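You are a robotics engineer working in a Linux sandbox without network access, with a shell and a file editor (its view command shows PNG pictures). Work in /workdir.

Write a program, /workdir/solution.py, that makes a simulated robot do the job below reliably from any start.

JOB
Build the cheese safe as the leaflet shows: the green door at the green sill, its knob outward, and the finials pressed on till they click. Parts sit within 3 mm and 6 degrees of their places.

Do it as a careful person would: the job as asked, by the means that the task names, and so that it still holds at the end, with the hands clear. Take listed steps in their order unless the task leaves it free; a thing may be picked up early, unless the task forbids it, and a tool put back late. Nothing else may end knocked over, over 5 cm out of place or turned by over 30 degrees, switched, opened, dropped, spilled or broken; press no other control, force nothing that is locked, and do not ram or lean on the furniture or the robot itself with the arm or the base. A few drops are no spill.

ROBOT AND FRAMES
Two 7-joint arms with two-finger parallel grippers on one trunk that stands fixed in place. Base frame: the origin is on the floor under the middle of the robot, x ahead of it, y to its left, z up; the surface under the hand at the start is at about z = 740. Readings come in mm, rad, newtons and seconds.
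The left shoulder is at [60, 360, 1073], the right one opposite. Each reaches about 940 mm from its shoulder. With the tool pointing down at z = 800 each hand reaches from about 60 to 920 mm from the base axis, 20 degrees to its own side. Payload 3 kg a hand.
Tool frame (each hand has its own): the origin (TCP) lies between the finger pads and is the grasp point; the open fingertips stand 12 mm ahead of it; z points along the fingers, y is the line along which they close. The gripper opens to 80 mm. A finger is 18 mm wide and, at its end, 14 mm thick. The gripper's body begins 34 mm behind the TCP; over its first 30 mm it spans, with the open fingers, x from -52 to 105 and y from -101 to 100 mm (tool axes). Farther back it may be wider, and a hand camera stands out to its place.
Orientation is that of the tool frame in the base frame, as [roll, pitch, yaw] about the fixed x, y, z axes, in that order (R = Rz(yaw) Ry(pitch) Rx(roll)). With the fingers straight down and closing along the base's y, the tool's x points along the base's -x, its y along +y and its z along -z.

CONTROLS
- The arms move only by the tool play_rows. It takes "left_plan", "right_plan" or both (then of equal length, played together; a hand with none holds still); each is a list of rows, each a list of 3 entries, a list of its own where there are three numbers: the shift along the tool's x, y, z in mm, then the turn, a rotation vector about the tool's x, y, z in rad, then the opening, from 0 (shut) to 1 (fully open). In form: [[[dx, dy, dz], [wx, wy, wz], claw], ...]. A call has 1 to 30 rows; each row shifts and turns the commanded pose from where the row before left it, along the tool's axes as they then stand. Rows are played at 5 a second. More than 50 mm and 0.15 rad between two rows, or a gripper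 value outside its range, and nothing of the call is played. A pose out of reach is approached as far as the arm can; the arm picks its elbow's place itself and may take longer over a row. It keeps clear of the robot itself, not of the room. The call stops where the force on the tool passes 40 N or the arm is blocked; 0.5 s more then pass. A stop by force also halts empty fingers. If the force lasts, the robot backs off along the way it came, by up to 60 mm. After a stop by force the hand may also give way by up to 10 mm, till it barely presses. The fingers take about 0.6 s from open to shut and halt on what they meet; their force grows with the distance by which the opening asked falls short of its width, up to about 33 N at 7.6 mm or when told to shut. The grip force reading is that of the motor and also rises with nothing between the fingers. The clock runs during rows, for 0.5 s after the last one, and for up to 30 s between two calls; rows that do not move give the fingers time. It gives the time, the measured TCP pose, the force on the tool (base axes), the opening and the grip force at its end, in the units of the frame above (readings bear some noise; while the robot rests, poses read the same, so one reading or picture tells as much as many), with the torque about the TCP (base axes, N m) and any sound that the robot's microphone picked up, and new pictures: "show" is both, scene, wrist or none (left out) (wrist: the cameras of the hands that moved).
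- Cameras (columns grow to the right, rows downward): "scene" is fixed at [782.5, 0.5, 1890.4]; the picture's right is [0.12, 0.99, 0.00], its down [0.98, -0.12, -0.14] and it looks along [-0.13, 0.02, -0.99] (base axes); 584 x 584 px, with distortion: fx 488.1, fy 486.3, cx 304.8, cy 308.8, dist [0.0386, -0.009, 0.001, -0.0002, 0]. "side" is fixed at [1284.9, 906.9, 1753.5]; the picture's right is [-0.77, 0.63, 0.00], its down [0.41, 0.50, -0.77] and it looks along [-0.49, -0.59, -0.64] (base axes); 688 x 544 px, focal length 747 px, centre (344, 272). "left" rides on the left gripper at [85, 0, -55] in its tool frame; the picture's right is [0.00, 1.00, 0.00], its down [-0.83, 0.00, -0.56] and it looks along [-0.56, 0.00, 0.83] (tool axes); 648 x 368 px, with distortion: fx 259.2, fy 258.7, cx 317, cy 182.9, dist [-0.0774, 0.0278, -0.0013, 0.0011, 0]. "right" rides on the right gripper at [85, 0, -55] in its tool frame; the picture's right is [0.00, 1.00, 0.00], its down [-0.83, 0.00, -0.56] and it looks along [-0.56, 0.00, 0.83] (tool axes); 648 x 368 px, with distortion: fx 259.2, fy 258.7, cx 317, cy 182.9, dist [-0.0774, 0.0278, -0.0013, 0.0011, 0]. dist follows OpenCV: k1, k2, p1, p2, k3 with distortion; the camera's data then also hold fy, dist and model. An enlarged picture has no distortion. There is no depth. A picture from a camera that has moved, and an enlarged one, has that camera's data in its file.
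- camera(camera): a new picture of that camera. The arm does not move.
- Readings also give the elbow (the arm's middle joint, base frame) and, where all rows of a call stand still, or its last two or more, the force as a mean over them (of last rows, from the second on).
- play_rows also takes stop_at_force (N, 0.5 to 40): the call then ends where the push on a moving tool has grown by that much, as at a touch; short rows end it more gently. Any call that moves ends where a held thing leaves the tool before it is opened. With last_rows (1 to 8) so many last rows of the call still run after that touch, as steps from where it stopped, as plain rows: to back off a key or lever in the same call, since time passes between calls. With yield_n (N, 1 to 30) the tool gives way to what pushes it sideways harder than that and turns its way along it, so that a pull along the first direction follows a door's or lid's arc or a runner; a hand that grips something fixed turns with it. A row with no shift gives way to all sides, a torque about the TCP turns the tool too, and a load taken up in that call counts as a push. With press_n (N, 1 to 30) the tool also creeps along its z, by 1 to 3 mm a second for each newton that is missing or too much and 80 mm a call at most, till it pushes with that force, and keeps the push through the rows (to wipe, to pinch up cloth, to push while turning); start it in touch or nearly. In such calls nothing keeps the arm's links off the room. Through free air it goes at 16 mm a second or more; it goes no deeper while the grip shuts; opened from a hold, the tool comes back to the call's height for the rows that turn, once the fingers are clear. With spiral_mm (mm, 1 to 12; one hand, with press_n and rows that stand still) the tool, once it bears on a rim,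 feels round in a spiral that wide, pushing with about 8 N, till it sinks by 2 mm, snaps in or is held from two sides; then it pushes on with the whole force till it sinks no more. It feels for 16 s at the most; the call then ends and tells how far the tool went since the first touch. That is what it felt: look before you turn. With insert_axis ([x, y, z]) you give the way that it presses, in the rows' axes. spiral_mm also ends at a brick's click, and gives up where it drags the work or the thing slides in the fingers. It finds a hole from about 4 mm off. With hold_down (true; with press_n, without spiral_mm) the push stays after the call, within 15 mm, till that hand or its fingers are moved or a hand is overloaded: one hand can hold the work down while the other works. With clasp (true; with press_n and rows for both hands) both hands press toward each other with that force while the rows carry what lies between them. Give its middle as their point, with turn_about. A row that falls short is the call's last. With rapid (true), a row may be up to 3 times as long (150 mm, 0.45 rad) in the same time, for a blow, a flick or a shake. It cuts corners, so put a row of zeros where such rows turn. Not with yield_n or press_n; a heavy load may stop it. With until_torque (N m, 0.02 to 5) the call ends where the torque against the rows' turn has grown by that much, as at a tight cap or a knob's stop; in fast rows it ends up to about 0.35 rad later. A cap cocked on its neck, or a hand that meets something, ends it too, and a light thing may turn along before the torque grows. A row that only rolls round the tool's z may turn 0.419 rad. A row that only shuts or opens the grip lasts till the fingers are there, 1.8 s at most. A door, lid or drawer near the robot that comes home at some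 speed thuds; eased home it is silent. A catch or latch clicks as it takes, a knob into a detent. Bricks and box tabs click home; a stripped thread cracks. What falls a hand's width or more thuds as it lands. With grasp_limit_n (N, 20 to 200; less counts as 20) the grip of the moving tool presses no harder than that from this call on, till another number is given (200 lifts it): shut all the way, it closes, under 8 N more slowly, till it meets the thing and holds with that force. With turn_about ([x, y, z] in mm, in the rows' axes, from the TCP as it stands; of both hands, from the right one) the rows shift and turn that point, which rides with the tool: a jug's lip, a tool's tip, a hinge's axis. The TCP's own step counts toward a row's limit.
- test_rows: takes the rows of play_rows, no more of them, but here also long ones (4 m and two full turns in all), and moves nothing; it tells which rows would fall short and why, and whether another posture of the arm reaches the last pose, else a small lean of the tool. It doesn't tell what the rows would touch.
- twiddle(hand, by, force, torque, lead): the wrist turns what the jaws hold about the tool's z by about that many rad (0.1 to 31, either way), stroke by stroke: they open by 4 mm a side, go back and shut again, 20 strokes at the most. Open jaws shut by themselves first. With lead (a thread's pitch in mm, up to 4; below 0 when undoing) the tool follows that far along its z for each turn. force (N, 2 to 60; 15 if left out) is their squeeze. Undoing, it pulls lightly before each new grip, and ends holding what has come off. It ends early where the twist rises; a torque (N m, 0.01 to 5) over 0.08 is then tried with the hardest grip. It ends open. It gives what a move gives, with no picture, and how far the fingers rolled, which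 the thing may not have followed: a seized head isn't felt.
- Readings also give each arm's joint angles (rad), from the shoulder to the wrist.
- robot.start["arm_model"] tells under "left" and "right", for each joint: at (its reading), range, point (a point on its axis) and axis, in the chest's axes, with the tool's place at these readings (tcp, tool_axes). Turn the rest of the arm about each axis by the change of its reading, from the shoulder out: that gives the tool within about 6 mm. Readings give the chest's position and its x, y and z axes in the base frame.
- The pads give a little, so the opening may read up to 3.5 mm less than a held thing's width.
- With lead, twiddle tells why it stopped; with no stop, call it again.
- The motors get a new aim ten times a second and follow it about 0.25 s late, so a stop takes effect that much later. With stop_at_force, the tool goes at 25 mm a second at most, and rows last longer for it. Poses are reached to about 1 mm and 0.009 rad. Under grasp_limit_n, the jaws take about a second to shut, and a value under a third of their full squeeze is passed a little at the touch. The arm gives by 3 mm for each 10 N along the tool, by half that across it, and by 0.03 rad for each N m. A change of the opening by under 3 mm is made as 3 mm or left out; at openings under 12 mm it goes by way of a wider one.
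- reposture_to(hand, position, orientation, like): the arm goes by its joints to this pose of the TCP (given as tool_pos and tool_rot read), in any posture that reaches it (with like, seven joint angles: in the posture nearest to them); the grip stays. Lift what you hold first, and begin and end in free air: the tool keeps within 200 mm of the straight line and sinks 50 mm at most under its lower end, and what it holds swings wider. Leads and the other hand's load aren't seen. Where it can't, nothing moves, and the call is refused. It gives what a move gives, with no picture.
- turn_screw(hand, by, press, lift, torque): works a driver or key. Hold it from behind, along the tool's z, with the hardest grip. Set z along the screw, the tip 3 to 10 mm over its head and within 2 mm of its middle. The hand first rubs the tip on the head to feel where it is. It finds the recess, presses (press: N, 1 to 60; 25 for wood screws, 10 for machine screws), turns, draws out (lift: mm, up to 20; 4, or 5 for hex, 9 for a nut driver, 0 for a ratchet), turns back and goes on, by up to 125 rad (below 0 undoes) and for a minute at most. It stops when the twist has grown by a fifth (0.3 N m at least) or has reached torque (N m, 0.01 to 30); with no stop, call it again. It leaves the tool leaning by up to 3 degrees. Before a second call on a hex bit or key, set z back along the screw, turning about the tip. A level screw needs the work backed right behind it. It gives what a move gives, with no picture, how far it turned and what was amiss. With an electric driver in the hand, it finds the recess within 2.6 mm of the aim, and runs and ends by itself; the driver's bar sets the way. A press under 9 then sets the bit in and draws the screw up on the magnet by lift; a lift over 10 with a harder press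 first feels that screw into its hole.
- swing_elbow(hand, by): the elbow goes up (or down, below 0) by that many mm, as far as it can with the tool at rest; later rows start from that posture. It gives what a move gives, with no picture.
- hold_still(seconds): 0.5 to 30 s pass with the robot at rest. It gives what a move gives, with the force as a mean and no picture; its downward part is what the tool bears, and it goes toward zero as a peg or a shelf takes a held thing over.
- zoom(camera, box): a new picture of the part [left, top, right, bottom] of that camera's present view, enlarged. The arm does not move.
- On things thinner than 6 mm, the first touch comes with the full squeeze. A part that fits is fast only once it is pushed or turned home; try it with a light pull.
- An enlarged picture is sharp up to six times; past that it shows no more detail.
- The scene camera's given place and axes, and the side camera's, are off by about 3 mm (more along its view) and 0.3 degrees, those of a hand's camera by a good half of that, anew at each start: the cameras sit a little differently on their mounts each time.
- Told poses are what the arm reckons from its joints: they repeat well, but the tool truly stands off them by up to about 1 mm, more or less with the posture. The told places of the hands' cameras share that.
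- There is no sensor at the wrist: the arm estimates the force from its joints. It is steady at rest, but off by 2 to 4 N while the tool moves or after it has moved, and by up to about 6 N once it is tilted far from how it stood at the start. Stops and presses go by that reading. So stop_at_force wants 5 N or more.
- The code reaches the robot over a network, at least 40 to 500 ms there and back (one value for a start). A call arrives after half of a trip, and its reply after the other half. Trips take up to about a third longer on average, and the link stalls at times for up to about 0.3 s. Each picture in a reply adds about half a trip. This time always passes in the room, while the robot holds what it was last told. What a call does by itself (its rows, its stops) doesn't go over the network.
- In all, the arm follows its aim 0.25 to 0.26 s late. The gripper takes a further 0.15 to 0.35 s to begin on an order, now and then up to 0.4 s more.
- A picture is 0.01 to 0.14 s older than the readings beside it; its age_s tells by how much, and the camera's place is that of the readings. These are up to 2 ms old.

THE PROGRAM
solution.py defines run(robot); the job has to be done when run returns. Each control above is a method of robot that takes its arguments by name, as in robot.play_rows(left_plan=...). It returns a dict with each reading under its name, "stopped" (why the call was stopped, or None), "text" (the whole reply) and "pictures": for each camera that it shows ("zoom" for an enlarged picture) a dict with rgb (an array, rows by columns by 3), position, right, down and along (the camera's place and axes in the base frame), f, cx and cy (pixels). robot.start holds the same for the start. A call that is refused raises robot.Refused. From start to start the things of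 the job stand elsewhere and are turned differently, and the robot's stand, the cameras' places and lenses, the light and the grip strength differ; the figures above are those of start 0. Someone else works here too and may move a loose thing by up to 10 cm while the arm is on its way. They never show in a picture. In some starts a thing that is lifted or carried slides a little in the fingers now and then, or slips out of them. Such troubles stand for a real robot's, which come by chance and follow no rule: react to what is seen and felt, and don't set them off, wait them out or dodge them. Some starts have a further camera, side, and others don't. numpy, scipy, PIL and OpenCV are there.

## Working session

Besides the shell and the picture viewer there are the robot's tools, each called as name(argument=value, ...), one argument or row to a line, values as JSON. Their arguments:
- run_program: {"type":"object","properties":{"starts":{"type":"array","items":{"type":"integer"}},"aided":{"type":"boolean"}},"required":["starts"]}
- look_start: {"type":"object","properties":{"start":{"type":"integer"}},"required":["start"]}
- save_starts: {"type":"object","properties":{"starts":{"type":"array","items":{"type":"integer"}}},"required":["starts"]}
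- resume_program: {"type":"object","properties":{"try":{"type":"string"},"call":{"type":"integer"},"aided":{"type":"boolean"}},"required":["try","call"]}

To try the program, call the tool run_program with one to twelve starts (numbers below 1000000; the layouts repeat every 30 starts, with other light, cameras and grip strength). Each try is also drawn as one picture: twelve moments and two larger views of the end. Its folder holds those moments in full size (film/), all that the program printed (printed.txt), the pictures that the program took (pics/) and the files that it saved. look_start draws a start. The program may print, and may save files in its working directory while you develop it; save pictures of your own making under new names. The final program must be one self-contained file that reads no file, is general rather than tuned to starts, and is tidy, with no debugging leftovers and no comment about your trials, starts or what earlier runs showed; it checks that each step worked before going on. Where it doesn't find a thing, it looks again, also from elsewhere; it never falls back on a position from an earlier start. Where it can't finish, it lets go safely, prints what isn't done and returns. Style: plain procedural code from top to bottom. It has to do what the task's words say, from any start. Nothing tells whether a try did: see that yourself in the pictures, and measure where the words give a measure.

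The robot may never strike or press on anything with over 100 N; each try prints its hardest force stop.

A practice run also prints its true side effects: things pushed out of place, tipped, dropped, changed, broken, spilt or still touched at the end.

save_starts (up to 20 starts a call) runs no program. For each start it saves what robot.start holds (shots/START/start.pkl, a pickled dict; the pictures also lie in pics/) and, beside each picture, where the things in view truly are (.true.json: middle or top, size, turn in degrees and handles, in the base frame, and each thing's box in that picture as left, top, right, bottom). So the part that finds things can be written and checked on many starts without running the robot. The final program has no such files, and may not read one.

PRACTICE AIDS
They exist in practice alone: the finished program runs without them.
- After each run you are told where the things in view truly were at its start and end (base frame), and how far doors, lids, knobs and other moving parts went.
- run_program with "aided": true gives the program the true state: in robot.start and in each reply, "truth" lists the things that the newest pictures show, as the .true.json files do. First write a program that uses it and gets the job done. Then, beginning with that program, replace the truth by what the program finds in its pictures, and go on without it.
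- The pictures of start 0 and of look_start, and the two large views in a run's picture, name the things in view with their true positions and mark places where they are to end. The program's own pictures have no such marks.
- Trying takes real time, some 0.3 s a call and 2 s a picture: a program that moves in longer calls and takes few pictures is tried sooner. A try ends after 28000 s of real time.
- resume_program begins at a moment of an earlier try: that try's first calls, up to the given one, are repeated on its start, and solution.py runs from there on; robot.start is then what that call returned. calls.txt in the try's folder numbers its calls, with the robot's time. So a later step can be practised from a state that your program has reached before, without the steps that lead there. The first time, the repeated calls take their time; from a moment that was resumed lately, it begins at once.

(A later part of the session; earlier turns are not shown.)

```bash
cd /workdir && cat src/a_geometry.py src/d_arm.py
```

```text
from contextlib import suppress
from functools import partial
from itertools import chain, islice

import cv2
import numpy as np
from scipy.optimize import linear_sum_assignment
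from scipy.spatial.transform import Rotation
from scipy.stats import qmc

# ---------------------------------------------------------------- poses (4 x 4, mm)

DEG = np.pi / 180
UP = np.array([0.0, 0.0, 1.0])


def frame(rotation=None, position=(0, 0, 0)):
    pose = np.eye(4)
    if rotation is not None:
        pose[:3, :3] = rotation
    pose[:3, 3] = position
    return pose


def shift(x, y, z):
    return frame(None, (x, y, z))


def turn(axis, degrees):
    return frame(Rotation.from_euler(axis, degrees, degrees=True).as_matrix())


def spins(step):
    return np.array([turn("z", a) for a in range(0, 360, step)])


def raised(pose, height):
    return shift(0, 0, height) @ pose


def inverse(pose):
    return np.linalg.inv(pose)


def carry(pose, points):
    return np.asarray(points, float) @ pose[:3, :3].T + pose[:3, 3]


def carry_each(poses, point):
    return poses[:, :3, :3] @ point + poses[:, :3, 3]


def unit(vectors):
    vectors = np.asarray(vectors, float)
    return vectors / (np.linalg.norm(vectors, axis=-1, keepdims=True) + 1e-12)


def rotvec(rotation):
    return Rotation.from_matrix(rotation).as_rotvec()


def heading(pose):
    return np.arctan2(pose[1, 0], pose[0, 0]) / DEG


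def lean(pose):
    return np.arccos(np.clip(pose[2, 2], -1, 1)) / DEG


def levelled(pose):
    """The pose stood upright."""
    return along(UP, pose[:3, 3], pose[:3, 0])


def apart(a, b):
    """Distance (mm) and angle (degrees) between two poses."""
    return np.linalg.norm(a[:3, 3] - b[:3, 3]), np.linalg.norm(rotvec(a[:3, :3].T @ b[:3, :3])) / DEG


def along(axis, position, x_near=(1.0, 0.0, 0.0)):
    """The pose at position whose z is axis and whose x is nearest to x_near."""
    z = unit(axis)
    y = np.cross(z, x_near)
    y = unit(y if np.linalg.norm(y) > 1e-3 else np.cross(z, [0.3, 0.5, 0.8]))
    return frame(np.column_stack([np.cross(y, z), y, z]), position)


# ---------------------------------------------------------------- shapes
# A shape has straight edges, turned solids (axis point and a profile of radius, height), and
# boxes (pose, half sizes) that stand for it where it hides things or is in the way.

def box(xs, ys, zs):
    spans = np.array([xs, ys, zs], float)
    return shift(*spans.mean(1)), np.abs(spans[:, 1] - spans[:, 0]) / 2


def placed(pose, boxes):
    return [(pose @ centre, half) for centre, half in boxes]


def outline(points):
    points = np.array(points, float)
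    return list(np.stack([points, np.roll(points, -1, 0)], 1))


def rectangle(xs, ys):
    return [(xs[0], ys[0]), (xs[1], ys[0]), (xs[1], ys[1]), (xs[0], ys[1])]


def level(corners, z):
    return outline([(x, y, z) for x, y in corners])


def prism(corners, low, high):
    return level(corners, low) + level(corners, high) + [np.array([(x, y, low), (x, y, high)]) for x, y in corners]


def circle(x, y, z, radius):
    return level([(x + radius * np.cos(a), y + radius * np.sin(a)) for a in np.arange(20) * 18 * DEG], z)


def shape(edges=(), boxes=(), turned=(), bulk=()):
    """bulk: further boxes, around the turned solids, that are in the way but hide nothing."""
    return {"edges": np.array(edges, float).reshape(-1, 2, 3), "boxes": list(boxes),
            "turned": [(np.array(at, float), np.array(profile, float)) for at, profile in turned],
            "bulk": list(boxes) + list(bulk)}


def combined(parts):
    """One shape made of several (shape, pose); turned solids must stand upright in it."""
    return {"edges": np.concatenate([carry(pose, model["edges"]) for model, pose in parts]),
            "boxes": [b for model, pose in parts for b in placed(pose, model["boxes"])],
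            "turned": [(carry(pose, at), profile) for model, pose in parts for at, profile in model["turned"]],
            "bulk": [b for model, pose in parts for b in placed(pose, model["bulk"])]}


def corners_of(boxes):
    signs = np.array([(x, y, z) for x in (-1, 1) for y in (-1, 1) for z in (-1, 1)])
    return np.concatenate([carry(pose, signs * half) for pose, half in boxes])


TABLE = 740.0
PITCH = 80.0          # from the middle of the safe to a post, along each axis
FLOOR_THICK = 24.0
BOARD_THICK = 12.0
TENON = 12.0
POST_HIGH = 140.0     # from shoulder to shoulder
PIN_TOP = 168.0
PANEL_HIGH = 138.0
ROOF_THICK = 12.0
FINIAL_HIGH = 33.0
CORNERS = [(-PITCH, -PITCH), (PITCH, -PITCH), (PITCH, PITCH), (-PITCH, PITCH)]

# Floor: origin in the middle of its top, x toward the sill.
FLOOR = shape(
    prism(rectangle((-105, 105), (-105, 105)), -FLOOR_THICK, 0) + level(rectangle((-58, 58), (-58, 58)), 0)
    + level(rectangle((89, 105), (-50, 50)), 0.2)
    + [e for x, y in CORNERS for e in level(rectangle((x - 7.25, x + 7.25), (y - 7.25, y + 7.25)), 0)],
    [box((-105, 105), (-105, 105), (-FLOOR_THICK, 0))])

# Post: origin in the middle of its lower shoulder, grooves toward +x and +y.
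POST = shape(
    prism([(-12, -12), (12, -12), (12, -3.8), (6, -3.8), (6, 3.8), (12, 3.8), (12, 12), (3.8, 12), (3.8, 6),
           (-3.8, 6), (-3.8, 12), (-12, 12)], 0, POST_HIGH) + prism(rectangle((-7, 7), (-7, 7)), 1 - TENON, 0),
    [box((-12, 6), (-12, 6), (0, POST_HIGH)), box((-12, 12), (-12, -3.8), (0, POST_HIGH)),
     box((-12, -3.8), (-12, 12), (0, POST_HIGH)), box((3.8, 12), (3.8, 12), (0, POST_HIGH)),
     box((-7, 7), (-7, 7), (-TENON, 0))],
    [((0, 0, 0), [(5, POST_HIGH), (5, PIN_TOP - 3), (3, PIN_TOP)])],
    [box((-5, 5), (-5, 5), (POST_HIGH, PIN_TOP))])
POST_ENDS = shape([e for e in prism(rectangle((-7, 7), (-7, 7)), 1 - TENON, -2) if e[0, 2] < -2], POST["boxes"],
                  [((0, 0, 0), [(5, POST_HIGH + 4), (5, PIN_TOP - 3), (3, PIN_TOP)])])
POST_MIDDLE = shift(0, 0, POST_HIGH / 2)

# Panel and door: origin in the middle of the lower edge, x across it (toward the door's knob).
PANEL_EDGES = (prism(rectangle((-3, 3), (-73, 73)), 4, PANEL_HIGH - 4) + prism(rectangle((-3, 3), (-57, 57)), 16, 122)
               + level(rectangle((-2, 2), (-71, 71)), 0) + level(rectangle((-2, 2), (-71, 71)), PANEL_HIGH))
PANEL_RAILS = [box((-3, 3), (-73, -57), (4, 134)), box((-3, 3), (57, 73), (4, 134)),
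               box((-3, 3), (-73, 73), (4, 16)), box((-3, 3), (-73, 73), (122, 134)), box((-0.4, 0.4), (-60, 60), (14, 124))]
PANEL_SLAB = box((-3, 3), (-73, 73), (0, PANEL_HIGH))
PANEL = shape(PANEL_EDGES, PANEL_RAILS, (), [PANEL_SLAB])
KNOB_EDGES = [carry(shift(0, 0, 129) @ turn("y", 90), e) for e in circle(0, 0, 9.3, 5.7) + circle(0, 0, 14, 5.7)]
KNOB_EDGES += [np.array([(x0, side * y, 129), (x1, side * y, 129)]) for side in (-1, 1) for x0, x1, y in ((3, 9, 2.5), (10, 13.5, 6))]
DOOR = shape(PANEL_EDGES + KNOB_EDGES, PANEL_RAILS + [box((10, 13.5), (-4, 4), (125, 133))], (), [PANEL_SLAB, box((3, 15), (-6, 6), (123, 135))])
KNOB = shape(KNOB_EDGES, DOOR["boxes"])

# Roof: origin in the middle of its underside.
ROOF = shape(
    prism(rectangle((-105, 105), (-105, 105)), 0, ROOF_THICK) + [e for x, y in CORNERS for e in circle(x, y, ROOF_THICK, 6)],
    [box((-105, 105), (-105, 105), (0, ROOF_THICK))],
    [((0, 0, 0), [(20, 12), (20, 15), (13, 15.5), (13, 44), (17, 47), (14.5, 54), (12, 55)])],
    [box((-17, 17), (-17, 17), (12, 55))])

# Finial: origin in the middle of its foot, z toward its head.
FINIAL_PROFILE = [(11, 0), (12, 1.5), (12, 18), (9.1, 21), (11, 26), (8.1, 31.2)]
FINIAL = shape(circle(0, 0, 0, 5.4), (), [((0, 0, 0), FINIAL_PROFILE)], [box((-11, 11), (-11, 11), (0, FINIAL_HIGH))])
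FINIAL_RIMS = np.array([circle(0, 0, z, radius) for radius, z in FINIAL_PROFILE])[:, :, 0]
FINIAL_MIDDLE = np.array([0.0, 0.0, 15.0])

# Rack: origin on the table under its middle, x along the rows of slots, y toward the posts' row.
RACK_SLOTS = (-105, -35, 35, 105)
RACK = shape(
    prism(rectangle((-140, 140), (-135, 135)), 0, BOARD_THICK) + prism(rectangle((-125, 125), (80, 120)), BOARD_THICK, 26)
    + prism(rectangle((-125, 125), (-125, 45)), BOARD_THICK, 28),
    [box((-140, 140), (-135, 135), (0, BOARD_THICK)), box((-125, 125), (80, 120), (0, 26)),
     box((-125, 125), (-125, 45), (0, 28))])

# Roof board: origin on the table under its middle, x toward the finials' end.
BOARD = shape(prism(rectangle((-150, 150), (-125, 125)), 0, BOARD_THICK), [box((-150, 150), (-125, 125), (0, BOARD_THICK))],
              (), [box((-120, 60), (-90, 90), (0, BOARD_THICK + 10))])

# Leaflet: origin on the table under its middle, x toward its printed side; it leans back.
LEAFLET = shape(outline([(96, -210, 1), (96, 210, 1), (-38, 210, 265), (-38, -210, 265)]), (), (),
                [box((-110, 110 - 40 * k), (-225, 225), (0, 70 * (k + 1))) for k in range(4)])

SHAPES = {"floor": FLOOR, "post": POST, "panel": PANEL, "door": DOOR, "roof": ROOF, "finial": FINIAL,
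          "rack": RACK, "board": BOARD, "leaflet": LEAFLET}

# The hand, in the tool's frame.
OPEN = 80.0
FINGER_EDGES = np.array([
    [(8.6, 9.35, 9.8), (8.6, 9.35, -4.6)], [(9.0, 14.2, 8.3), (8.8, 14.3, -4.6)], [(8.5, 9.0, 10.35), (8.5, 2.0, 10.35)],
    [(8.8, 14.3, -5.2), (8.8, 9.6, -5.2)], [(8.3, 8.0, -5.35), (-7.7, 8.0, -5.35)], [(-8.1, 7.6, -5.35), (-8.1, 1.0, -5.35)]])
PALM = [box((-20, 20), (-102, 102), (-60, -34)), box((-28, 28), (-104, 104), (-110, -60)),
        box((-53, -28), (-19, 19), (-84, -42)), (shift(93, 0, -64) @ turn("y", -34), np.array([14.0, 15.0, 16.0])),
        box((28, 90), (-15, 15), (-100, -66)), box((-70, 70), (-70, 70), (-160, -108))]


def finger_boxes(width):
    return [box((-x, x), side * (width / 2 + np.array(ys)), zs) for side in (-1, 1)
            for x, ys, zs in ((9, (0, 14), (-6, 12)), (11, (8, 27), (-34, -5)))]


# ---------------------------------------------------------------- the arms' reach and room

HANDS = ("left", "right")
SIDE = {"left": 1, "right": -1}
STATE = {}            # the robot, its last reading, and what is kept for each hand
THINGS = {}           # name -> kind, pose, and the thing or hand that bears it
REST_POSTURE = np.array([0.0, 0.0, 0.0, 1.9, 0.0, 1.2, -0.8])
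HIGH = TABLE + 330    # where an empty hand travels
CLEAR = TABLE + 250   # where its fingers are over everything but the leaflet
DOWN = turn("y", 180)  # fingers down, camera toward the robot
NEAR = 30.0           # gaps wider than this are not worked out


def arm_model(start, hand):
    model, chest = start["arm_model"][hand], frame(np.array(start["chest axes"]).T, start["chest position"])
    return {"at": np.array(model["at"]), "range": np.array(model["range"]), "points": carry(chest, model["point"]),
            "axes": unit(model["axis"]) @ chest[:3, :3].T, "tool": chest @ frame(np.array(model["tool_axes"]).T, model["tcp"])}


def arm_at(arm, postures):
    """For n postures: a point on each joint's axis, the axes, and the tool's pose."""
    angles = (postures - arm["at"])[..., None, None]
    cross = np.cross(np.eye(3), arm["axes"][:, None])
    joints = np.tile(np.eye(4), (len(postures), 7, 1, 1))
    joints[..., :3, :3] += np.sin(angles) * cross + (1 - np.cos(angles)) * (cross @ cross)
    joints[..., :3, 3] = arm["points"] - (joints[..., :3, :3] @ arm["points"][..., None])[..., 0]
    for k in range(1, 7):
        joints[:, k] = joints[:, k - 1] @ joints[:, k]
    points = (joints[..., :3, :3] @ arm["points"][..., None])[..., 0] + joints[..., :3, 3]
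    return points, (joints[..., :3, :3] @ arm["axes"][..., None])[..., 0], joints[:, 6] @ arm["tool"]


def follow(arm, postures, poses, rounds, toward=None):
    """The postures that reach the poses with the least joint motion (or nearest to toward), and by how many mm they miss."""
    for k in range(rounds + 1):
        points, axes, tools = arm_at(arm, postures)
        spin = Rotation.from_matrix(poses[:, :3, :3] @ tools[:, :3, :3].transpose(0, 2, 1)).as_rotvec()
        error = np.hstack([(poses[:, :3, 3] - tools[:, :3, 3]) / 1000, spin])
        if k == rounds:
            return postures, np.linalg.norm(error * [1000, 1000, 1000, 200, 200, 200], axis=1)
        columns = np.concatenate([np.cross(axes, tools[:, None, :3, 3] - points) / 1000, axes], 2)
        drift = 0.3 * (toward - postures) * [1, 1, 1, 0, 1, 0, 0] if toward is not None and k < rounds - 3 else 0 * postures
        wanted = error[..., None] - columns.transpose(0, 2, 1) @ drift[..., None]
        step = drift + (columns @ np.linalg.solve(columns.transpose(0, 2, 1) @ columns + 1e-4 * np.eye(6), wanted))[..., 0]
        step /= np.maximum(np.abs(step).max(1, keepdims=True) / 0.6, 1)
        postures = np.clip(postures + step, *arm["range"].T)


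def strain(arm, postures, miss):
    """A cost for postures near a joint's end or full stretch; infinite where they will not do."""
    room = np.minimum(postures - arm["range"][:, 0], arm["range"][:, 1] - postures)
    room[:, 3] = np.minimum(room[:, 3], postures[:, 3] - 0.6)
    room[:, 6] -= 0.15
    cost = (np.maximum(0.6 - room, 0) ** 2).sum(1) * 8
    return np.where((miss < 2) & (room.min(1) > 0.13), cost, np.inf)


def postures_for(arm, poses):
    """For each pose a few postures, the elbow further in or out and the wrist either way round, and their strain."""
    seeds = np.array([REST_POSTURE + [-0.6 * swing, 0.3, swing, -0.2, 0, 0, roll] for swing in (0, -0.8, 0.8) for roll in (-1.5, 1.5)])
    seeds = np.tile(seeds, (len(poses), 1))
    postures, miss = follow(arm, seeds, np.repeat(poses, 6, 0), 16, seeds)
    cost = strain(arm, postures, miss) + 0.3 * postures[:, 2] ** 2 + 0.1 * postures[:, 4] ** 2
    return postures.reshape(-1, 6, 7), cost.reshape(-1, 6)


def gaps(poses, boxes, obstacles):
    """For each pose, the least gap between the boxes that ride on it and the obstacles (below 0: they overlap)."""
    least = np.full(len(poses), NEAR)
    a, half_a = poses[:, None] @ np.array([b[0] for b in boxes]), np.array([b[1] for b in boxes])
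    b, half_b = np.array([b[0] for b in obstacles]), np.array([b[1] for b in obstacles])
    span_a, span_b = (np.abs(a[..., :3, :3]) @ half_a[..., None])[..., 0], (np.abs(b[:, :3, :3]) @ half_b[..., None])[..., 0]
    n, i, j = np.nonzero((np.abs(a[:, :, None, :3, 3] - b[:, :3, 3]) < span_a[:, :, None] + span_b + NEAR).all(-1))
    own, other = a[n, i, :3, :3], b[j, :3, :3]
    own_axes, other_axes = own.transpose(0, 2, 1), other.transpose(0, 2, 1)
    axes = unit(np.concatenate([own_axes, other_axes, np.cross(own_axes[:, :, None], other_axes[:, None]).reshape(-1, 9, 3)], 1))
    gap = (np.abs(axes @ (a[n, i, :3, 3] - b[j, :3, 3])[..., None]) - np.abs(axes @ own) @ half_a[i, :, None]
           - np.abs(axes @ other) @ half_b[j, :, None])[..., 0]
    np.minimum.at(least, n, np.where(np.abs(axes).sum(-1) > 0.5, gap, -np.inf).max(1))
    return least


def link_gaps(arm, postures, obstacles):
    """The least gap between the obstacles and the wrist and forearm."""
    points, axes, tools = arm_at(arm, postures)
    least = np.full(len(postures), NEAR)
    for z, link in ((tools[:, :3, 2], box((-135, 135), (-55, 55), (-55, 55))),
                    (unit(points[:, 4] - points[:, 3]), box((-60, 60), (-125, 125), (-420, 55)))):
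        y = unit(axes[:, 5] - z * (axes[:, 5] * z).sum(1, keepdims=True))
        poses = np.tile(np.eye(4), (len(postures), 1, 1))
        poses[:, :3] = np.stack([np.cross(y, z), y, z, points[:, 5]], -1)
        least = np.minimum(least, gaps(poses, [link], obstacles))
    return least


def boxes_of(name, which="bulk"):
    return placed(THINGS[name]["pose"], SHAPES[THINGS[name]["kind"]][which])


def room_of(name, margin=0):
    """The corners of the room that a thing takes, with a margin round it."""
    return corners_of([(pose, half + margin) for pose, half in boxes_of(name)])


def obstacles_but(*names):
    things = [name for name, thing in THINGS.items() if name not in names and thing["on"] not in HANDS]
    return [box((200, 1400), (-900, 900), (TABLE - 100, TABLE))] + [b for name in things for b in boxes_of(name)]


def sweep(a, b, long_way, count):
    """count poses on the way from a to b, which turns about the upright the short or the long way round."""
    spin = Rotation.from_matrix(b[:3, :3] @ a[:3, :3].T)
    z, w = spin.as_quat()[2:]
    yaw = (2 * np.arctan2(z, w) + np.pi) % (2 * np.pi) - np.pi
    tip = (Rotation.from_rotvec(-yaw * UP) * spin).as_rotvec()
    yaw -= 2 * np.pi * np.copysign(long_way, yaw)
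    parts = np.arange(1, count + 1)[:, None] / count
    poses = np.tile(np.eye(4), (count, 1, 1))
    poses[:, :3, :3] = (Rotation.from_rotvec(parts * yaw * UP) * Rotation.from_rotvec(parts * tip)).as_matrix() @ a[:3, :3]
    poses[:, :3, 3] = a[:3, 3] + parts * (b[:3, 3] - a[:3, 3])
    return poses


def at_height(pose, z):
    return raised(pose, z - pose[2, 3])


def aloft(hand, pose):
    """The pose raised to travelling height and, far out, drawn in toward the shoulder."""
    out = (pose[:3, 3] - STATE["arm"][hand]["points"][1]) * [1, 1, 0]
    return shift(*-unit(out) * np.clip(np.linalg.norm(out) - 660, 0, 90)) @ at_height(pose, HIGH + 80 * (lean(pose @ DOWN) > 45))


def backed(poses, distance):
    """The tool's poses drawn back, as straight up as what lies between the open fingers allows."""
    poses, across = poses.copy(), poses[..., :3, 1]
    poses[..., :3, 3] += unit(UP - across * across[..., 2:]) * distance
    return poses


def way_gaps(poses, boxes, obstacles):
    """The least gap round the boxes as the tool comes down on each pose."""
    return gaps(np.concatenate([backed(poses, distance) for distance in (0, 15, 35, 60, 90)]), boxes, obstacles).reshape(5, -1).min(0)


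def pose_costs(hand, poses, opening, obstacles):
    """What it costs this hand to stand at each pose."""
    gap = np.minimum(way_gaps(poses, PALM, obstacles), way_gaps(poses, finger_boxes(opening), obstacles) + 3)
    free = np.flatnonzero((gap > np.clip(5 - STATE["setbacks"], 1, 4)) & (np.abs(poses[:, 2, 1]) < 0.72))
    cost = np.full(len(poses), np.inf)
    if len(free):
        postures, costs = postures_for(STATE["arm"][hand], poses[free])
        found = np.isfinite(costs)
        costs[found] += np.where(link_gaps(STATE["arm"][hand], postures[found], obstacles) > 10, 0, np.inf)
        cost[free] = costs.min(1) + 4 / gap[free]
    return cost


def path_costs(hand, postures, paths, obstacles):
    """What it costs to follow each path of poses from its posture, as the arm would."""
    arm, cost = STATE["arm"][hand], np.zeros(len(paths))
    for k in range(paths.shape[1]):
        live = np.flatnonzero(np.isfinite(cost))
        if len(live):
            postures[live], miss = follow(arm, postures[live], paths[live, k], 3)
            gap = link_gaps(arm, postures[live], obstacles)
            cost[live] = np.where(gap > 10, np.maximum(cost[live], strain(arm, postures[live], miss)), np.inf)
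    return cost


def variety(size):
    """Random costs, so that a step that keeps failing is tried in other ways."""
    return STATE["dice"].random(size) * np.clip(STATE["setbacks"] - 1, 0, 3)


def carrying_height(name, option):
    """The tool's height at which the gripped thing passes over all others but the leaflet."""
    corners = carry(inverse(option["grip"]), corners_of(SHAPES[THINGS[name]["kind"]]["bulk"]))
    hangs = -min((corners @ option[end][2, :3]).min() for end in ("pick", "place"))
    return max(corners_of(obstacles_but(name, "leaflet"))[:, 2].max() + 30 + hangs, CLEAR + 10)


def carry_plans(name, grips, goals, spare):
    """Yields ways to take a thing to one of the goals, the easiest first. The jaws open by spare more than it is thick.
    grips: (cost, the tool's pose on the thing, its turns that leave it looking the same, thickness); goals: (cost, pose, label)."""
    obstacles, thing, options = obstacles_but(name), THINGS[name], []
    for hand in HANDS if goals else ():
        for grip_cost, grip, turns, thick in grips:
            picks = thing["pose"] @ turns @ grip
            places = np.concatenate([goal @ turns @ grip for _, goal, _ in goals])
            pick_costs = np.where(way_gaps(picks, PALM, boxes_of(name)) > 0, pose_costs(hand, picks, thick + spare, obstacles), np.inf)
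            if not np.isfinite(pick_costs).any():
                continue
            costs = grip_cost + pick_costs[:, None] + pose_costs(hand, places, thick + spare, obstacles)
            costs += np.repeat([cost for cost, _, _ in goals], len(turns)) + variety(costs.shape)
            costs += 0.1 * (3 - np.einsum("aij,bij->ab", picks[:, :3, :3], places[:, :3, :3]))
            for a, b in zip(*np.nonzero(np.isfinite(costs))):
                options.append({"cost": costs[a, b], "hand": hand, "grip": grip, "pick": picks[a], "place": places[b],
                                "label": goals[b // len(turns)][2], "thick": thick, "opening": thick + spare})
    options.sort(key=lambda option: option["cost"])
    for first in range(0, min(len(options), 400), 40):
        plans = [plan for hand in HANDS for plan in with_paths(name, [o for o in options[first:first + 40] if o["hand"] == hand])]
        yield from sorted(plans, key=lambda plan: plan["cost"])[:4]


def with_paths(name, options):
    """Those options (of one hand) that can be carried through, each with its first posture and its way."""
    if not options:
        return []
    hand, obstacles, plans = options[0]["hand"], obstacles_but(name), []
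    postures, costs = postures_for(STATE["arm"][hand], np.array([aloft(hand, option["pick"]) for option in options]))
    for number, option in enumerate(options):
        high = carrying_height(name, option)
        lifted, over = at_height(option["pick"], high), at_height(option["place"], high)
        load = placed(inverse(option["grip"]), SHAPES[THINGS[name]["kind"]]["bulk"])
        for long_way in (0, 1):
            across = sweep(lifted, over, long_way, 14)
            if gaps(across, PALM + load, obstacles).min() > 10:
                stops = [aloft(hand, lifted), at_height(lifted, CLEAR), option["pick"], lifted, over, option["place"], at_height(over, CLEAR), aloft(hand, over)]
                path = np.concatenate([across if a is lifted else sweep(a, b, 0, 2) for a, b in zip(stops, stops[1:])])
                plans += [dict(option, number=number, posture=posture, high=high, across=across, path=path, cost=option["cost"] + 0.3 * cost + long_way)
                          for posture, cost in zip(postures[number], costs[number]) if np.isfinite(cost)]
    if not plans:
        return []
    costs = path_costs(hand, np.array([plan["posture"] for plan in plans]), np.array([plan["path"] for plan in plans]), obstacles)
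    plans = [dict(plan, cost=plan["cost"] + cost) for plan, cost in zip(plans, costs) if np.isfinite(cost)]
    return list({plan["number"]: plan for plan in sorted(plans, key=lambda plan: -plan["cost"])}.values())
```

```bash
cd /workdir && cat src/e_motion.py src/f_find.py
```

```text
# ---------------------------------------------------------------- moving and looking

FAST, SLOW, GENTLE = 45.0, 9.0, 3.0   # mm a row


class Trouble(Exception):
    """A step did not go as it should."""


def reading(hand, what):
    return STATE["reading"][f"{hand}_{what}"]


def tool(hand):
    return frame(Rotation.from_euler("xyz", reading(hand, "tool_rot")).as_matrix(), reading(hand, "tool_pos"))


def set_pose(name, pose):
    """Notes where a thing is, and takes along what it bears."""
    change = pose @ inverse(THINGS[name]["pose"])
    THINGS[name]["pose"] = pose
    for other, thing in THINGS.items():
        if thing["on"] == name:
            set_pose(other, change @ thing["pose"])


def lose(name):
    """Forgets where a thing is, but for where to begin looking."""
    STATE["lost at"][name] = THINGS.pop(name)["pose"]


def held_by(hand):
    return next((name for name, thing in THINGS.items() if thing["on"] == hand), None)


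def note(hand, reply, aim=None):
    """Takes in a reply. Rows start from the commanded pose, which readings tell only roughly, so it is reckoned along."""
    before = tool(hand)
    STATE["reading"] = reply
    STATE["clicks"] += any(word in str(reply.get("heard")) for word in ("snap", "click"))
    now, held = tool(hand), held_by(hand)
    if held:
        set_pose(held, now @ inverse(before) @ THINGS[held]["pose"])
    if aim is None or np.abs(now[:3, 3] - aim[:3, 3]).max() > 1.1 or apart(now, aim)[1] > 0.8:
        STATE["aim"][hand] = now
    else:
        STATE["aim"][hand] = shift(*(0.2 * (now[:3, 3] - aim[:3, 3]))) @ aim
    if held and reading(hand, "width") < 0.8:
        lose(held)
        raise Trouble(f"the {held} slipped out of the fingers")


def play(hand, poses, step=FAST, rests=1, **options):
    """Leads the tool through the poses; gives why it was stopped, or None."""
    claw, at, rows, aims = STATE["opening"][hand] / OPEN, STATE["aim"][hand], [], []
    for pose in poses:
        mm, degrees = apart(at, pose)
        count = int(max(1, np.ceil(mm / step), np.ceil(degrees / min(step / 4, 8))))
        way, spin = (pose[:3, 3] - at[:3, 3]) / count, rotvec(at[:3, :3].T @ pose[:3, :3]) / count
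        for _ in range(count):
            rows.append([(at[:3, :3].T @ way).tolist(), spin.tolist(), claw])
            at = frame(at[:3, :3] @ Rotation.from_rotvec(spin).as_matrix(), at[:3, 3] + way)
            aims.append(at)
    rows += [[[0, 0, 0], [0, 0, 0], claw]] * rests
    aims += [at] * rests
    for first in range(0, len(rows), 30):
        reply = STATE["robot"].play_rows(**{f"{hand}_plan": rows[first:first + 30]}, **options)
        free = not reply["stopped"] and "press_n" not in options and "yield_n" not in options
        note(hand, reply, aims[first:first + 30][-1] if free else None)
        if reply["stopped"]:
            return reply["stopped"]
    return None


def reaches(hand, poses):
    """Whether the arm says that it can follow the poses from where it stands."""
    steps = [inverse(a) @ b for a, b in zip([STATE["aim"][hand], *poses], poses)]
    reply = STATE["robot"].test_rows(**{f"{hand}_plan": [[s[:3, 3].tolist(), rotvec(s[:3, :3]).tolist(), 1] for s in steps]})
    return "every row is in reach" in reply["text"]


def move(hand, *poses, step=FAST):
    """A move through free air."""
    stopped = play(hand, poses, step)
    if not stopped and apart(tool(hand), poses[-1])[0] > 3:
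        stopped = play(hand, poses[-1:], step)
    if stopped or apart(tool(hand), poses[-1])[0] > 6:
        raise Trouble(f"the {hand} hand did not get where it should: {stopped or 'it fell short'}")


def feel_to(hand, pose, force, step=4.0):
    """A slow move that ends at a touch; gives how many mm were left."""
    play(hand, [pose], step, stop_at_force=force)
    return apart(tool(hand), pose)[0]


def set_jaws(hand, opening):
    STATE["opening"][hand] = opening
    if play(hand, [], rests=2):
        play(hand, [], rests=2)


def rise(hand, z, step=FAST):
    if STATE["aim"][hand][2, 3] < z - 1:
        move(hand, at_height(STATE["aim"][hand], z), step=step)


def travel(hand, pose, posture=None):
    """Takes an empty hand, high over everything, to a pose in a fresh posture."""
    start = STATE["aim"][hand]
    if start[2, 3] < aloft(hand, start)[2, 3] - 3:
        play(hand, [at_height(start, max(start[2, 3], CLEAR)), aloft(hand, start)])
    if tool(hand)[2, 3] < HIGH - 25:
        raise Trouble(f"the {hand} hand cannot rise")
    if abs(reading(hand, "width") - STATE["opening"][hand]) > 5:
        set_jaws(hand, STATE["opening"][hand])
    if posture is None:
        postures, costs = postures_for(STATE["arm"][hand], pose[None])
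        posture = postures[0, costs.argmin()]
    try:
        note(hand, STATE["robot"].reposture_to(
            hand=hand, position=pose[:3, 3].tolist(), like=posture.tolist(),
            orientation=Rotation.from_matrix(pose[:3, :3]).as_euler("xyz").tolist()))
    except STATE["robot"].Refused:
        move(hand, pose)
    if apart(tool(hand), pose)[0] > 6:
        raise Trouble(f"the {hand} hand did not get where it should: {STATE['reading']['stopped']}")


def park(hand):
    """Takes a hand out of the other's way, with its camera toward the work."""
    pose = shift(370, 620 * SIDE[hand], HIGH + 90) @ turn("z", -70 * SIDE[hand]) @ DOWN @ turn("y", -30)
    if apart(tool(hand), pose)[0] > 20:
        travel(hand, pose)


def other_hand(hand):
    return HANDS[hand == "left"]


def camera_view(camera):
    """What the camera would see now, without a picture."""
    view = STATE["camera"][camera]
    return dict(view, pose=tool(camera) @ view["pose"]) if camera in HANDS else view


def look(camera, points=None):
    """A new picture; with points, an enlarged one of the part that holds them."""
    if points is None:
        picture = STATE["robot"].camera(camera=camera)["pictures"][camera]
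    else:
        view = camera_view(camera)
        pixels = np.clip(project(view, points), 0, view["size"])
        half = np.minimum(np.maximum(np.ptp(pixels, axis=0), view["size"] / 6) / 2, view["size"] / 2)
        middle = np.clip((pixels.min(0) + pixels.max(0)) / 2, half, view["size"] - half)
        corners = [int(round(v)) for v in (*(middle - half), *(middle + half))]
        picture = STATE["robot"].zoom(camera=camera, box=corners)["pictures"]["zoom"]
    view = as_view(picture, STATE["correction"].get(camera, (0, 0, 0)))
    view["hands"] = [b for hand in HANDS for b in placed(tool(hand), finger_boxes(reading(hand, "width")) + (PALM if hand != camera else []))]
    view["hiders"] = view["hands"] + [b for name in map(held_by, HANDS) if name for b in boxes_of(name)]
    return view


def look_round(points, count, hands=HANDS, stereo=False):
    """Enlarged pictures of the points from several sides, by the hand that gets there most easily.
    With stereo, two more are taken a little aside of each."""
    middle, obstacles = points.mean(0), obstacles_but()
    poses = np.array([shift(middle[0], middle[1], max(HIGH, middle[2] + 170)) @ turn("z", yaw) @ shift(-back, 0, 0) @ DOWN
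                      for yaw in range(0, 360, 30) for back in ((100, 160) if stereo else (-20, 40, 120))])
    eyes = carry_each(poses, STATE["camera"]["left"]["pose"][:3, 3])
    blockers = [b for b in obstacles if not hidden(middle, middle[None] + 1e-3, [(b[0], b[1] + 8)])[0]]
    unseen = np.array([hidden(eye, (points + middle) / 2, blockers).mean() for eye in eyes])
    costs = {hand: pose_costs(hand, poses, OPEN, obstacles) + 6 * unseen + variety(len(poses)) for hand in hands}
    hand = min(hands, key=lambda h: np.sort(np.minimum(costs[h], 9))[:12].sum())
    cost, views = costs[hand], []
    park(other_hand(hand))
    STATE["opening"][hand] = OPEN
    for _ in range(count):
        best = np.argmin(cost + np.array([apart(tool(hand), pose)[1] for pose in poses]) / 400)
        if not np.isfinite(cost[best]):
            raise Trouble("no hand can look there")
        travel(hand, poses[best])
        views.append(look(hand, points))
        for step in (shift(-40, 0, 0), shift(0, 40 * SIDE[hand], 0)) if stereo else ():
            play(hand, [step @ poses[best]])
            views.append(look(hand, points))
        cost = cost + 20 * np.maximum(0.55 - np.linalg.norm(unit(eyes - middle) - unit(eyes[best] - middle), axis=1), 0)
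    return views


def look_across(hand, points, normal):
    """An enlarged picture of the points from the hand's own side of the table, as nearly along the normal as it can be had."""
    middle = points.mean(0)
    poses = np.array([shift(middle[0], middle[1], HIGH + 90) @ turn("z", -yaw * SIDE[hand]) @ shift(-400, 0, 0) @ DOWN @ turn("y", -25)
                      for yaw in range(50, 121, 10)])
    cost = pose_costs(hand, poses, OPEN, obstacles_but()) - 8 * np.abs(unit((poses[:, :3, 3] - middle) * [1, 1, 0]) @ normal)
    if np.isfinite(cost.min()) and apart(tool(hand), poses[cost.argmin()])[0] > 30:
        with suppress(Trouble):
            travel(hand, poses[cost.argmin()])
    return look(hand, points)


def calibrate(hand):
    """Finds from the hand's own fingers how far its camera sits off the told place."""
    model = shape([(FINGER_EDGES + [0, reading(hand, "width") / 2, 0]) * [1, side, 1] for side in (-1, 1)])
    view = look(hand, carry(tool(hand), np.concatenate([model["edges"][:, 0] + d for d in (-6, 6)])))
    seen, support = fit([dict(view, hiders=[])], model, tool(hand), (5, 5, 5, 0, 0, 0))
    if support > 0.45:
        STATE["correction"][hand] = (tool(hand)[:3, 3] - seen[:3, 3]) @ view["pose"][:3, :3]


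def begin(robot):
    STATE.update(robot=robot, reading=robot.start, correction={}, camera={}, clicks=0, setbacks=0, dice=np.random.default_rng(0))
    THINGS.clear()
    STATE["arm"] = {hand: arm_model(robot.start, hand) for hand in HANDS}
    STATE["aim"] = {hand: tool(hand) for hand in HANDS}
    STATE["opening"] = {hand: OPEN for hand in HANDS}
    STATE["lost at"] = {}
    for camera, picture in robot.start["pictures"].items():
        view = as_view(picture)
        STATE["camera"][camera] = dict(view, pose=inverse(tool(camera)) @ view["pose"]) if camera in HANDS else view


# ---------------------------------------------------------------- finding the things

PARTS = [f"post {k}" for k in (1, 2, 3, 4)] + [f"panel {k}" for k in (1, 2, 3)] + ["door", "roof"] + [f"finial {k}" for k in (1, 2, 3, 4)]
FLAT = ("panel", "door")
ROOF_TOP = POST_HIGH + ROOF_THICK
# The places of the parts in the safe, and the turns that leave a part looking the same.
SEATS = {"post": [shift(x, y, 0) @ turn("z", 90 * k) for k, (x, y) in enumerate(CORNERS)],
         "panel": [turn("z", yaw) @ shift(PITCH, 0, 0) for yaw in (90, 180, 270)],
         "door": [shift(PITCH, 0, 0)],
         "roof": [shift(0, 0, POST_HIGH)],
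         "finial": [shift(x, y, ROOF_TOP) for x, y in CORNERS]}
TURNS = {"post": spins(360), "panel": spins(180), "door": spins(360), "roof": spins(90), "finial": spins(30)}
# How far a part may sit off in the fingers (tool axes, mm and degrees).
PLAY = {"post": (2.5, 1.5, 4, 1, 3, 1), "panel": (10, 1.5, 4, 1, 4, 1), "door": (10, 1.5, 4, 1, 4, 1),
        "roof": (3, 2, 4, 2, 3.5, 4), "finial": (3, 2, 4, 2, 6, 2)}
# How each large thing is searched for: its shape, its height, its turns, and points on it of a known colour.
FULL_RACK = combined([(RACK, np.eye(4))] + [(model, shift(x, y, z)) for x in RACK_SLOTS for model, y, z in ((POST, 100, 26), (PANEL, -40, 12))])
SEARCHES = {
    "floor": (FLOOR, FLOOR_THICK, 360, [(97, y, 0) for y in range(-44, 45, 11)], cool),
    "roof": (ROOF, BOARD_THICK + 10, 90, [(x, y, 55) for x in (-7, 7) for y in (-7, 7)], green),
    "rack": (FULL_RACK, 0, 360, [(RACK_SLOTS[-1], y, 145) for y in range(-100, 21, 20)], green),
    "board": (BOARD, 0, 180, [], green),
    "leaflet": (LEAFLET, 0, 360, [(96 - 134 * k, y, 264 * k) for k in (0.1, 0.5, 0.9) for y in (-195, -100, 0, 100, 195)], white)}


def add_thing(name, pose, on=None):
    THINGS[name] = {"kind": name.split()[0], "pose": pose, "on": on}


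def named(*kinds):
    return [name for name, thing in THINGS.items() if thing["kind"] in kinds]


def built():
    return [name for name, thing in THINGS.items() if thing["on"] == "floor"]


def loose(kind):
    return [name for name in named(kind) if name not in built()]


def missing(*kinds):
    return [name for name in PARTS if name.split()[0] in kinds and name not in THINGS]


def upright(name):
    return lean(THINGS[name]["pose"]) < 8


def free_seats(kind):
    taken = [THINGS[name]["seat"] for name in named(kind) if name in built()]
    return [k for k in range(len(SEATS[kind])) if k not in taken]


def note_seat(name):
    """Counts a part as built if it sits in a free seat, and tells whether it does."""
    thing = THINGS[name]
    for k in free_seats(thing["kind"]):
        for pose in THINGS["floor"]["pose"] @ SEATS[thing["kind"]][k] @ TURNS[thing["kind"]]:
            mm, degrees = apart(pose, thing["pose"])
            if mm < 6 and degrees < 20:
                thing.update(pose=pose, on="floor", seat=k)
                return True
    return False


def boxes_but(*names):
    """The boxes of all things that stand about, but these."""
    return [b for name, thing in THINGS.items() if name not in names + ("leaflet",) and thing["on"] not in HANDS for b in boxes_of(name)]


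def laden(name):
    """The shape of a thing with all that it bears, and the boxes of the other things."""
    names = [other for other, thing in THINGS.items() if name in (other, thing["on"])]
    parts = [(SHAPES[THINGS[other]["kind"]], inverse(THINGS[name]["pose"]) @ THINGS[other]["pose"]) for other in names]
    return combined(parts), boxes_but(*names)


def ground(point, reach):
    """The corners of the room over the table round a point."""
    return corners_of([box(point[0] + np.array([-reach, reach]), point[1] + np.array([-reach, reach]), (TABLE, TABLE + 60))])


def survey(round_number):
    """Pictures of the whole table from both hands, which then stand aside, and from the fixed cameras."""
    views = []
    for hand in HANDS:
        park(other_hand(hand))
        STATE["opening"][hand] = OPEN
        for x, yaw in ((520, 0), (660, -160)):
            travel(hand, shift(x, SIDE[hand] * (200 + 90 * (round_number % 3)), HIGH + 110) @ turn("z", SIDE[hand] * yaw) @ DOWN)
            views.append(look(hand))
        park(hand)
    return views + [look(camera) for camera in STATE["camera"] if camera not in HANDS]


def find(kind, views, near=None):
    """The pose of a large thing, or None."""
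    model, height, turns, marks, colour = SEARCHES[kind]
    found = []
    for guess in search(views, model, shift(0, 0, TABLE + height), range(0, turns, 3), marks, colour, near):
        pose, support = fit(views, model, guess, (8, 8, 3, 0, 0, 4))
        if support > 0.24 and (not marks or colour_at(views, carry(pose, marks), colour) > 0.35):
            found.append((support, at_height(pose, TABLE + height)))
    return max(found, key=lambda f: f[0])[1] if found else None


def find_kit(views, patient):
    """Finds the floor, the rack with its parts, the roof on its board and the leaflet."""
    poses = {kind: find(kind, views) for kind in ("floor", "roof", "rack")}
    for kind, radius in (("board", 130), ("leaflet", 400)):
        poses[kind] = None if poses["roof"] is None else find(kind, views, (poses["roof"][:3, 3], radius))
    for kind, pose in poses.items():
        if pose is None and (kind != "leaflet" or patient):
            raise Trouble(f"the {kind} was not found")
    if carry(inverse(poses["board"]), poses["roof"][:3, 3])[0] > 0:
        poses["board"] = poses["board"] @ turn("z", 180)
    for kind, pose in poses.items():
        if pose is not None:
            add_thing(kind, pose, "board" if kind == "roof" else None)
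    for k, x in enumerate(RACK_SLOTS, 1):
        add_thing(f"post {k}", poses["rack"] @ shift(x, 100, 26), "rack")
        add_thing(f"panel {k}" if k < 4 else "door", poses["rack"] @ shift(x, -40, 12), "rack")


def refit(name, views, spread, axes=None, starts=None, least=0.28):
    """Puts right what is noted of a thing that should be about where it was, or at one of the starts."""
    if THINGS[name]["on"] in HANDS:
        views = [dict(view, hiders=view["hands"]) for view in views]
    model, others = laden(name)
    pose, support = best_fit(views, model, starts or [THINGS[name]["pose"]], spread, axes, others)
    if support < least:
        raise Trouble(f"the {name} is not where it was")
    set_pose(name, pose)


def refit_bearer(name, views):
    refit(name, views, (5, 5, 2, 0, 0, 2.5))


def refit_held(name, views):
    """Finds how a held thing sits in the fingers; it may have slid down or tipped in them."""
    thing, hand = THINGS[name], tool(THINGS[name]["on"])
    slides = (0, 7) if thing["kind"] in FLAT else (0, 7, 14, 21, 28)
    starts = [raised(hand @ turn("y", tip) @ inverse(hand) @ thing["pose"], -slide) for slide in slides for tip in (0, -7, 7)]
    refit(name, views, PLAY[thing["kind"]], hand, starts)


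def in_step(view, name):
    """The view with its camera shifted so that it shows the thing where that is noted."""
    model, others = laden(name)
    pose, support = fit([view], model, THINGS[name]["pose"], (6, 6, 6, 0, 0, 0), None, others)
    return dict(view, pose=THINGS[name]["pose"] @ inverse(pose) @ view["pose"]) if support > 0.28 else view


def find_again(name, views):
    """Finds the floor, the rack or the board, with what it bears, anywhere near where it was."""
    pose, z = THINGS[name]["pose"], TABLE + SEARCHES[name][1]
    guesses = search(views, laden(name)[0], shift(0, 0, z), heading(pose) + np.arange(-42, 43, 3), near=(pose[:3, 3], 150))
    refit(name, views, (8, 8, 3, 0, 0, 4), None, [pose, *guesses], 0.22)
    set_pose(name, at_height(THINGS[name]["pose"], z))


def read_grooves(name, views):
    """Fits an upright post and finds which way its grooves face."""
    pose, others = THINGS[name]["pose"], boxes_but(name)
    fits = [[fit([view], POST, pose @ spin, (6, 6, 1, 0, 0, 3), None, others) for view in views] for spin in spins(90)]
    best = max(fits, key=lambda found: sum(agreement([view], POST, f[0], others) for view, f in zip(views, found)))
    pose, support = max(best, key=lambda f: f[1])
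    if support < 0.28:
        lose(name)
        raise Trouble(f"the {name} is not where it was")
    THINGS[name].update(pose=pose, read=True)


def top_under(points):
    """The height of the floor, the roof, the rack, the board or the table under each point."""
    tops = np.full(np.shape(points)[:-1], TABLE)
    for pose, half in [b for name in named("floor", "roof", "rack", "board") for b in boxes_of(name, "boxes")]:
        local = carry(inverse(pose), points)
        tops = np.where((np.abs(local[..., :2]) < half[:2]).all(-1) & (local[..., 2] > 0), np.maximum(tops, pose[2, 3] + half[2]), tops)
    return tops


def at_rest(pose):
    """A post's pose with its height and lean put right, if it stands or lies on something level."""
    if lean(pose) < 3:
        return levelled(pose)
    middle = pose @ POST_MIDDLE
    z = top_under(carry(pose, [(0, 0, 10), (0, 0, 70), (0, 0, 130)])).max() + 12
    lying = along(middle[:3, 2] * [1, 1, 0], (middle[0, 3], middle[1, 3], z), UP) @ spins(90)
    nearest = min(lying, key=lambda flat: apart(flat, middle)[1])
    return nearest @ inverse(POST_MIDDLE) if abs(lean(pose) - 90) < 3 and max(apart(nearest, middle)) < 12 else pose


def inspect_post(name, earlier=()):
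    """Finds from close by how a post stands or lies."""
    views = [*earlier, *look_round(room_of(name, 20), 3)]
    pose, support = fit_post(views, THINGS[name]["pose"] @ POST_MIDDLE, boxes_but(name))
    if support < 0.25:
        lose(name)
        raise Trouble(f"the {name} is not where it was")
    THINGS[name].update(pose=at_rest(pose), read=True)
    note_seat(name)


def find_post(name):
    """Looks round the place where a post was lost for whatever is shaped like one."""
    last = STATE["lost at"][name] @ POST_MIDDLE
    middle = last[:3, 3] + (variety(3) - variety(3)) * 60
    views = look_round(ground(middle, 190), 3, stereo=True)
    points = unexplained(np.vstack([surface_points(views[k:k + 3]) for k in (0, 3, 6)]), obstacles_but())
    bars = bars_in(points[np.linalg.norm((points - middle)[:, :2], axis=1) < 300], 3)
    pose, support = max((fit_post(views, bar, boxes_but()) for bar in [last] + [raised(bar, -7) for bar in bars]), key=lambda found: found[1])
    if support < 0.28:
        raise Trouble(f"the {name} was not found")
    add_thing(name, pose)
    inspect_post(name, views[::3])


def find_slab(name, overview):
    """Looks for a panel, the door or the roof where it was lost, in the rack, on the board and in the safe."""
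    kind, last = name.split()[0], STATE["lost at"][name]
    places = [(THINGS["floor"]["pose"] @ SEATS[kind][k], None) for k in free_seats(kind)]
    if kind in FLAT:
        slots = [THINGS["rack"]["pose"] @ shift(x, -40, 12) for x in RACK_SLOTS]
        places += [(slot, "rack") for slot in slots if all(apart(slot, THINGS[other]["pose"])[0] > 30 for other in named(*FLAT))]
    elif find(kind, overview) is not None:
        places.append((find(kind, overview), "board"))
    for pose, bearer in sorted(places, key=lambda place: apart(place[0], last)[0]) + [(last, None)]:
        add_thing(name, pose, bearer)
        with suppress(Trouble):
            starts = [pose @ turn("y", tip) for tip in (0, -7, 7)] + [raised(pose, height) for height in (8, 16, 24)]
            refit(name, look_round(room_of(name, 20), 2), (6, 6, 4, 2, 3, 4), None, starts)
            note_seat(name)
            return
    del THINGS[name]
    raise Trouble(f"the {name} was not found")


def spot_finial(name, views):
    """Notes roughly where a finial is that is not known yet, if the views show one."""
    floor = THINGS["floor"]["pose"]
    greens = [b for other in named("door", "finial") for b in boxes_of(other)] + placed(floor, [box((89, 105), (-50, 50), (-1, 1))])
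    greens = [(pose, half + 5) for pose, half in greens + placed(THINGS["roof"]["pose"], ROOF["bulk"][1:])]
    levels = [(0, None), (BOARD_THICK, None), (FLOOR_THICK + 6, None)] + [(FLOOR_THICK + ROOF_TOP, (floor[:3, 3], 135))] * ("roof" in built())
    score, spot = max((green_spot(views, TABLE + z + FINIAL_MIDDLE[2], obstacles_but(), greens, near) for z, near in levels), key=lambda found: found[0])
    if score > 0.36:
        add_thing(name, shift(*(spot - FINIAL_MIDDLE)))


def find_finial(name, overview):
    """Looks for a finial all over the table, and from close by where it was lost or round the safe."""
    if name not in STATE["lost at"]:
        spot_finial(name, overview)
    if name not in THINGS:
        place = STATE["lost at"].get(name, THINGS["floor"]["pose"])[:3, 3]
        spot_finial(name, overview + look_round(ground(place, 200), 3))


def rest_finial(name):
    """Puts right the height and the lean of a finial that stands or lies on something level."""
    pose = THINGS[name]["pose"]
    middle, axis = carry(pose, FINIAL_MIDDLE), pose[:3, 2]
    level_axis, height = (UP, FINIAL_MIDDLE[2]) if lean(pose) < 12 else (unit(axis * [1, 1, 0]), 12)
    z = top_under(middle) + height
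    if axis @ level_axis > np.cos(12 * DEG) and abs(middle[2] - z) < 6:
        middle[2], axis = z, level_axis
    set_pose(name, along(axis, middle, -UP if axis[2] < 1 else (1, 0, 0)) @ shift(*-FINIAL_MIDDLE))


def inspect_finial(name):
    """Finds from two sides how a loose finial lies."""
    middle = carry(THINGS[name]["pose"], FINIAL_MIDDLE)
    pose = finial_in(look_round(middle + corners_of([box((-38, 38), (-38, 38), (-20, 20))]), 2), middle)
    if pose is None:
        lose(name)
        raise Trouble(f"the {name} is not where it was")
    set_pose(name, pose)
    rest_finial(name)
    note_seat(name)
```

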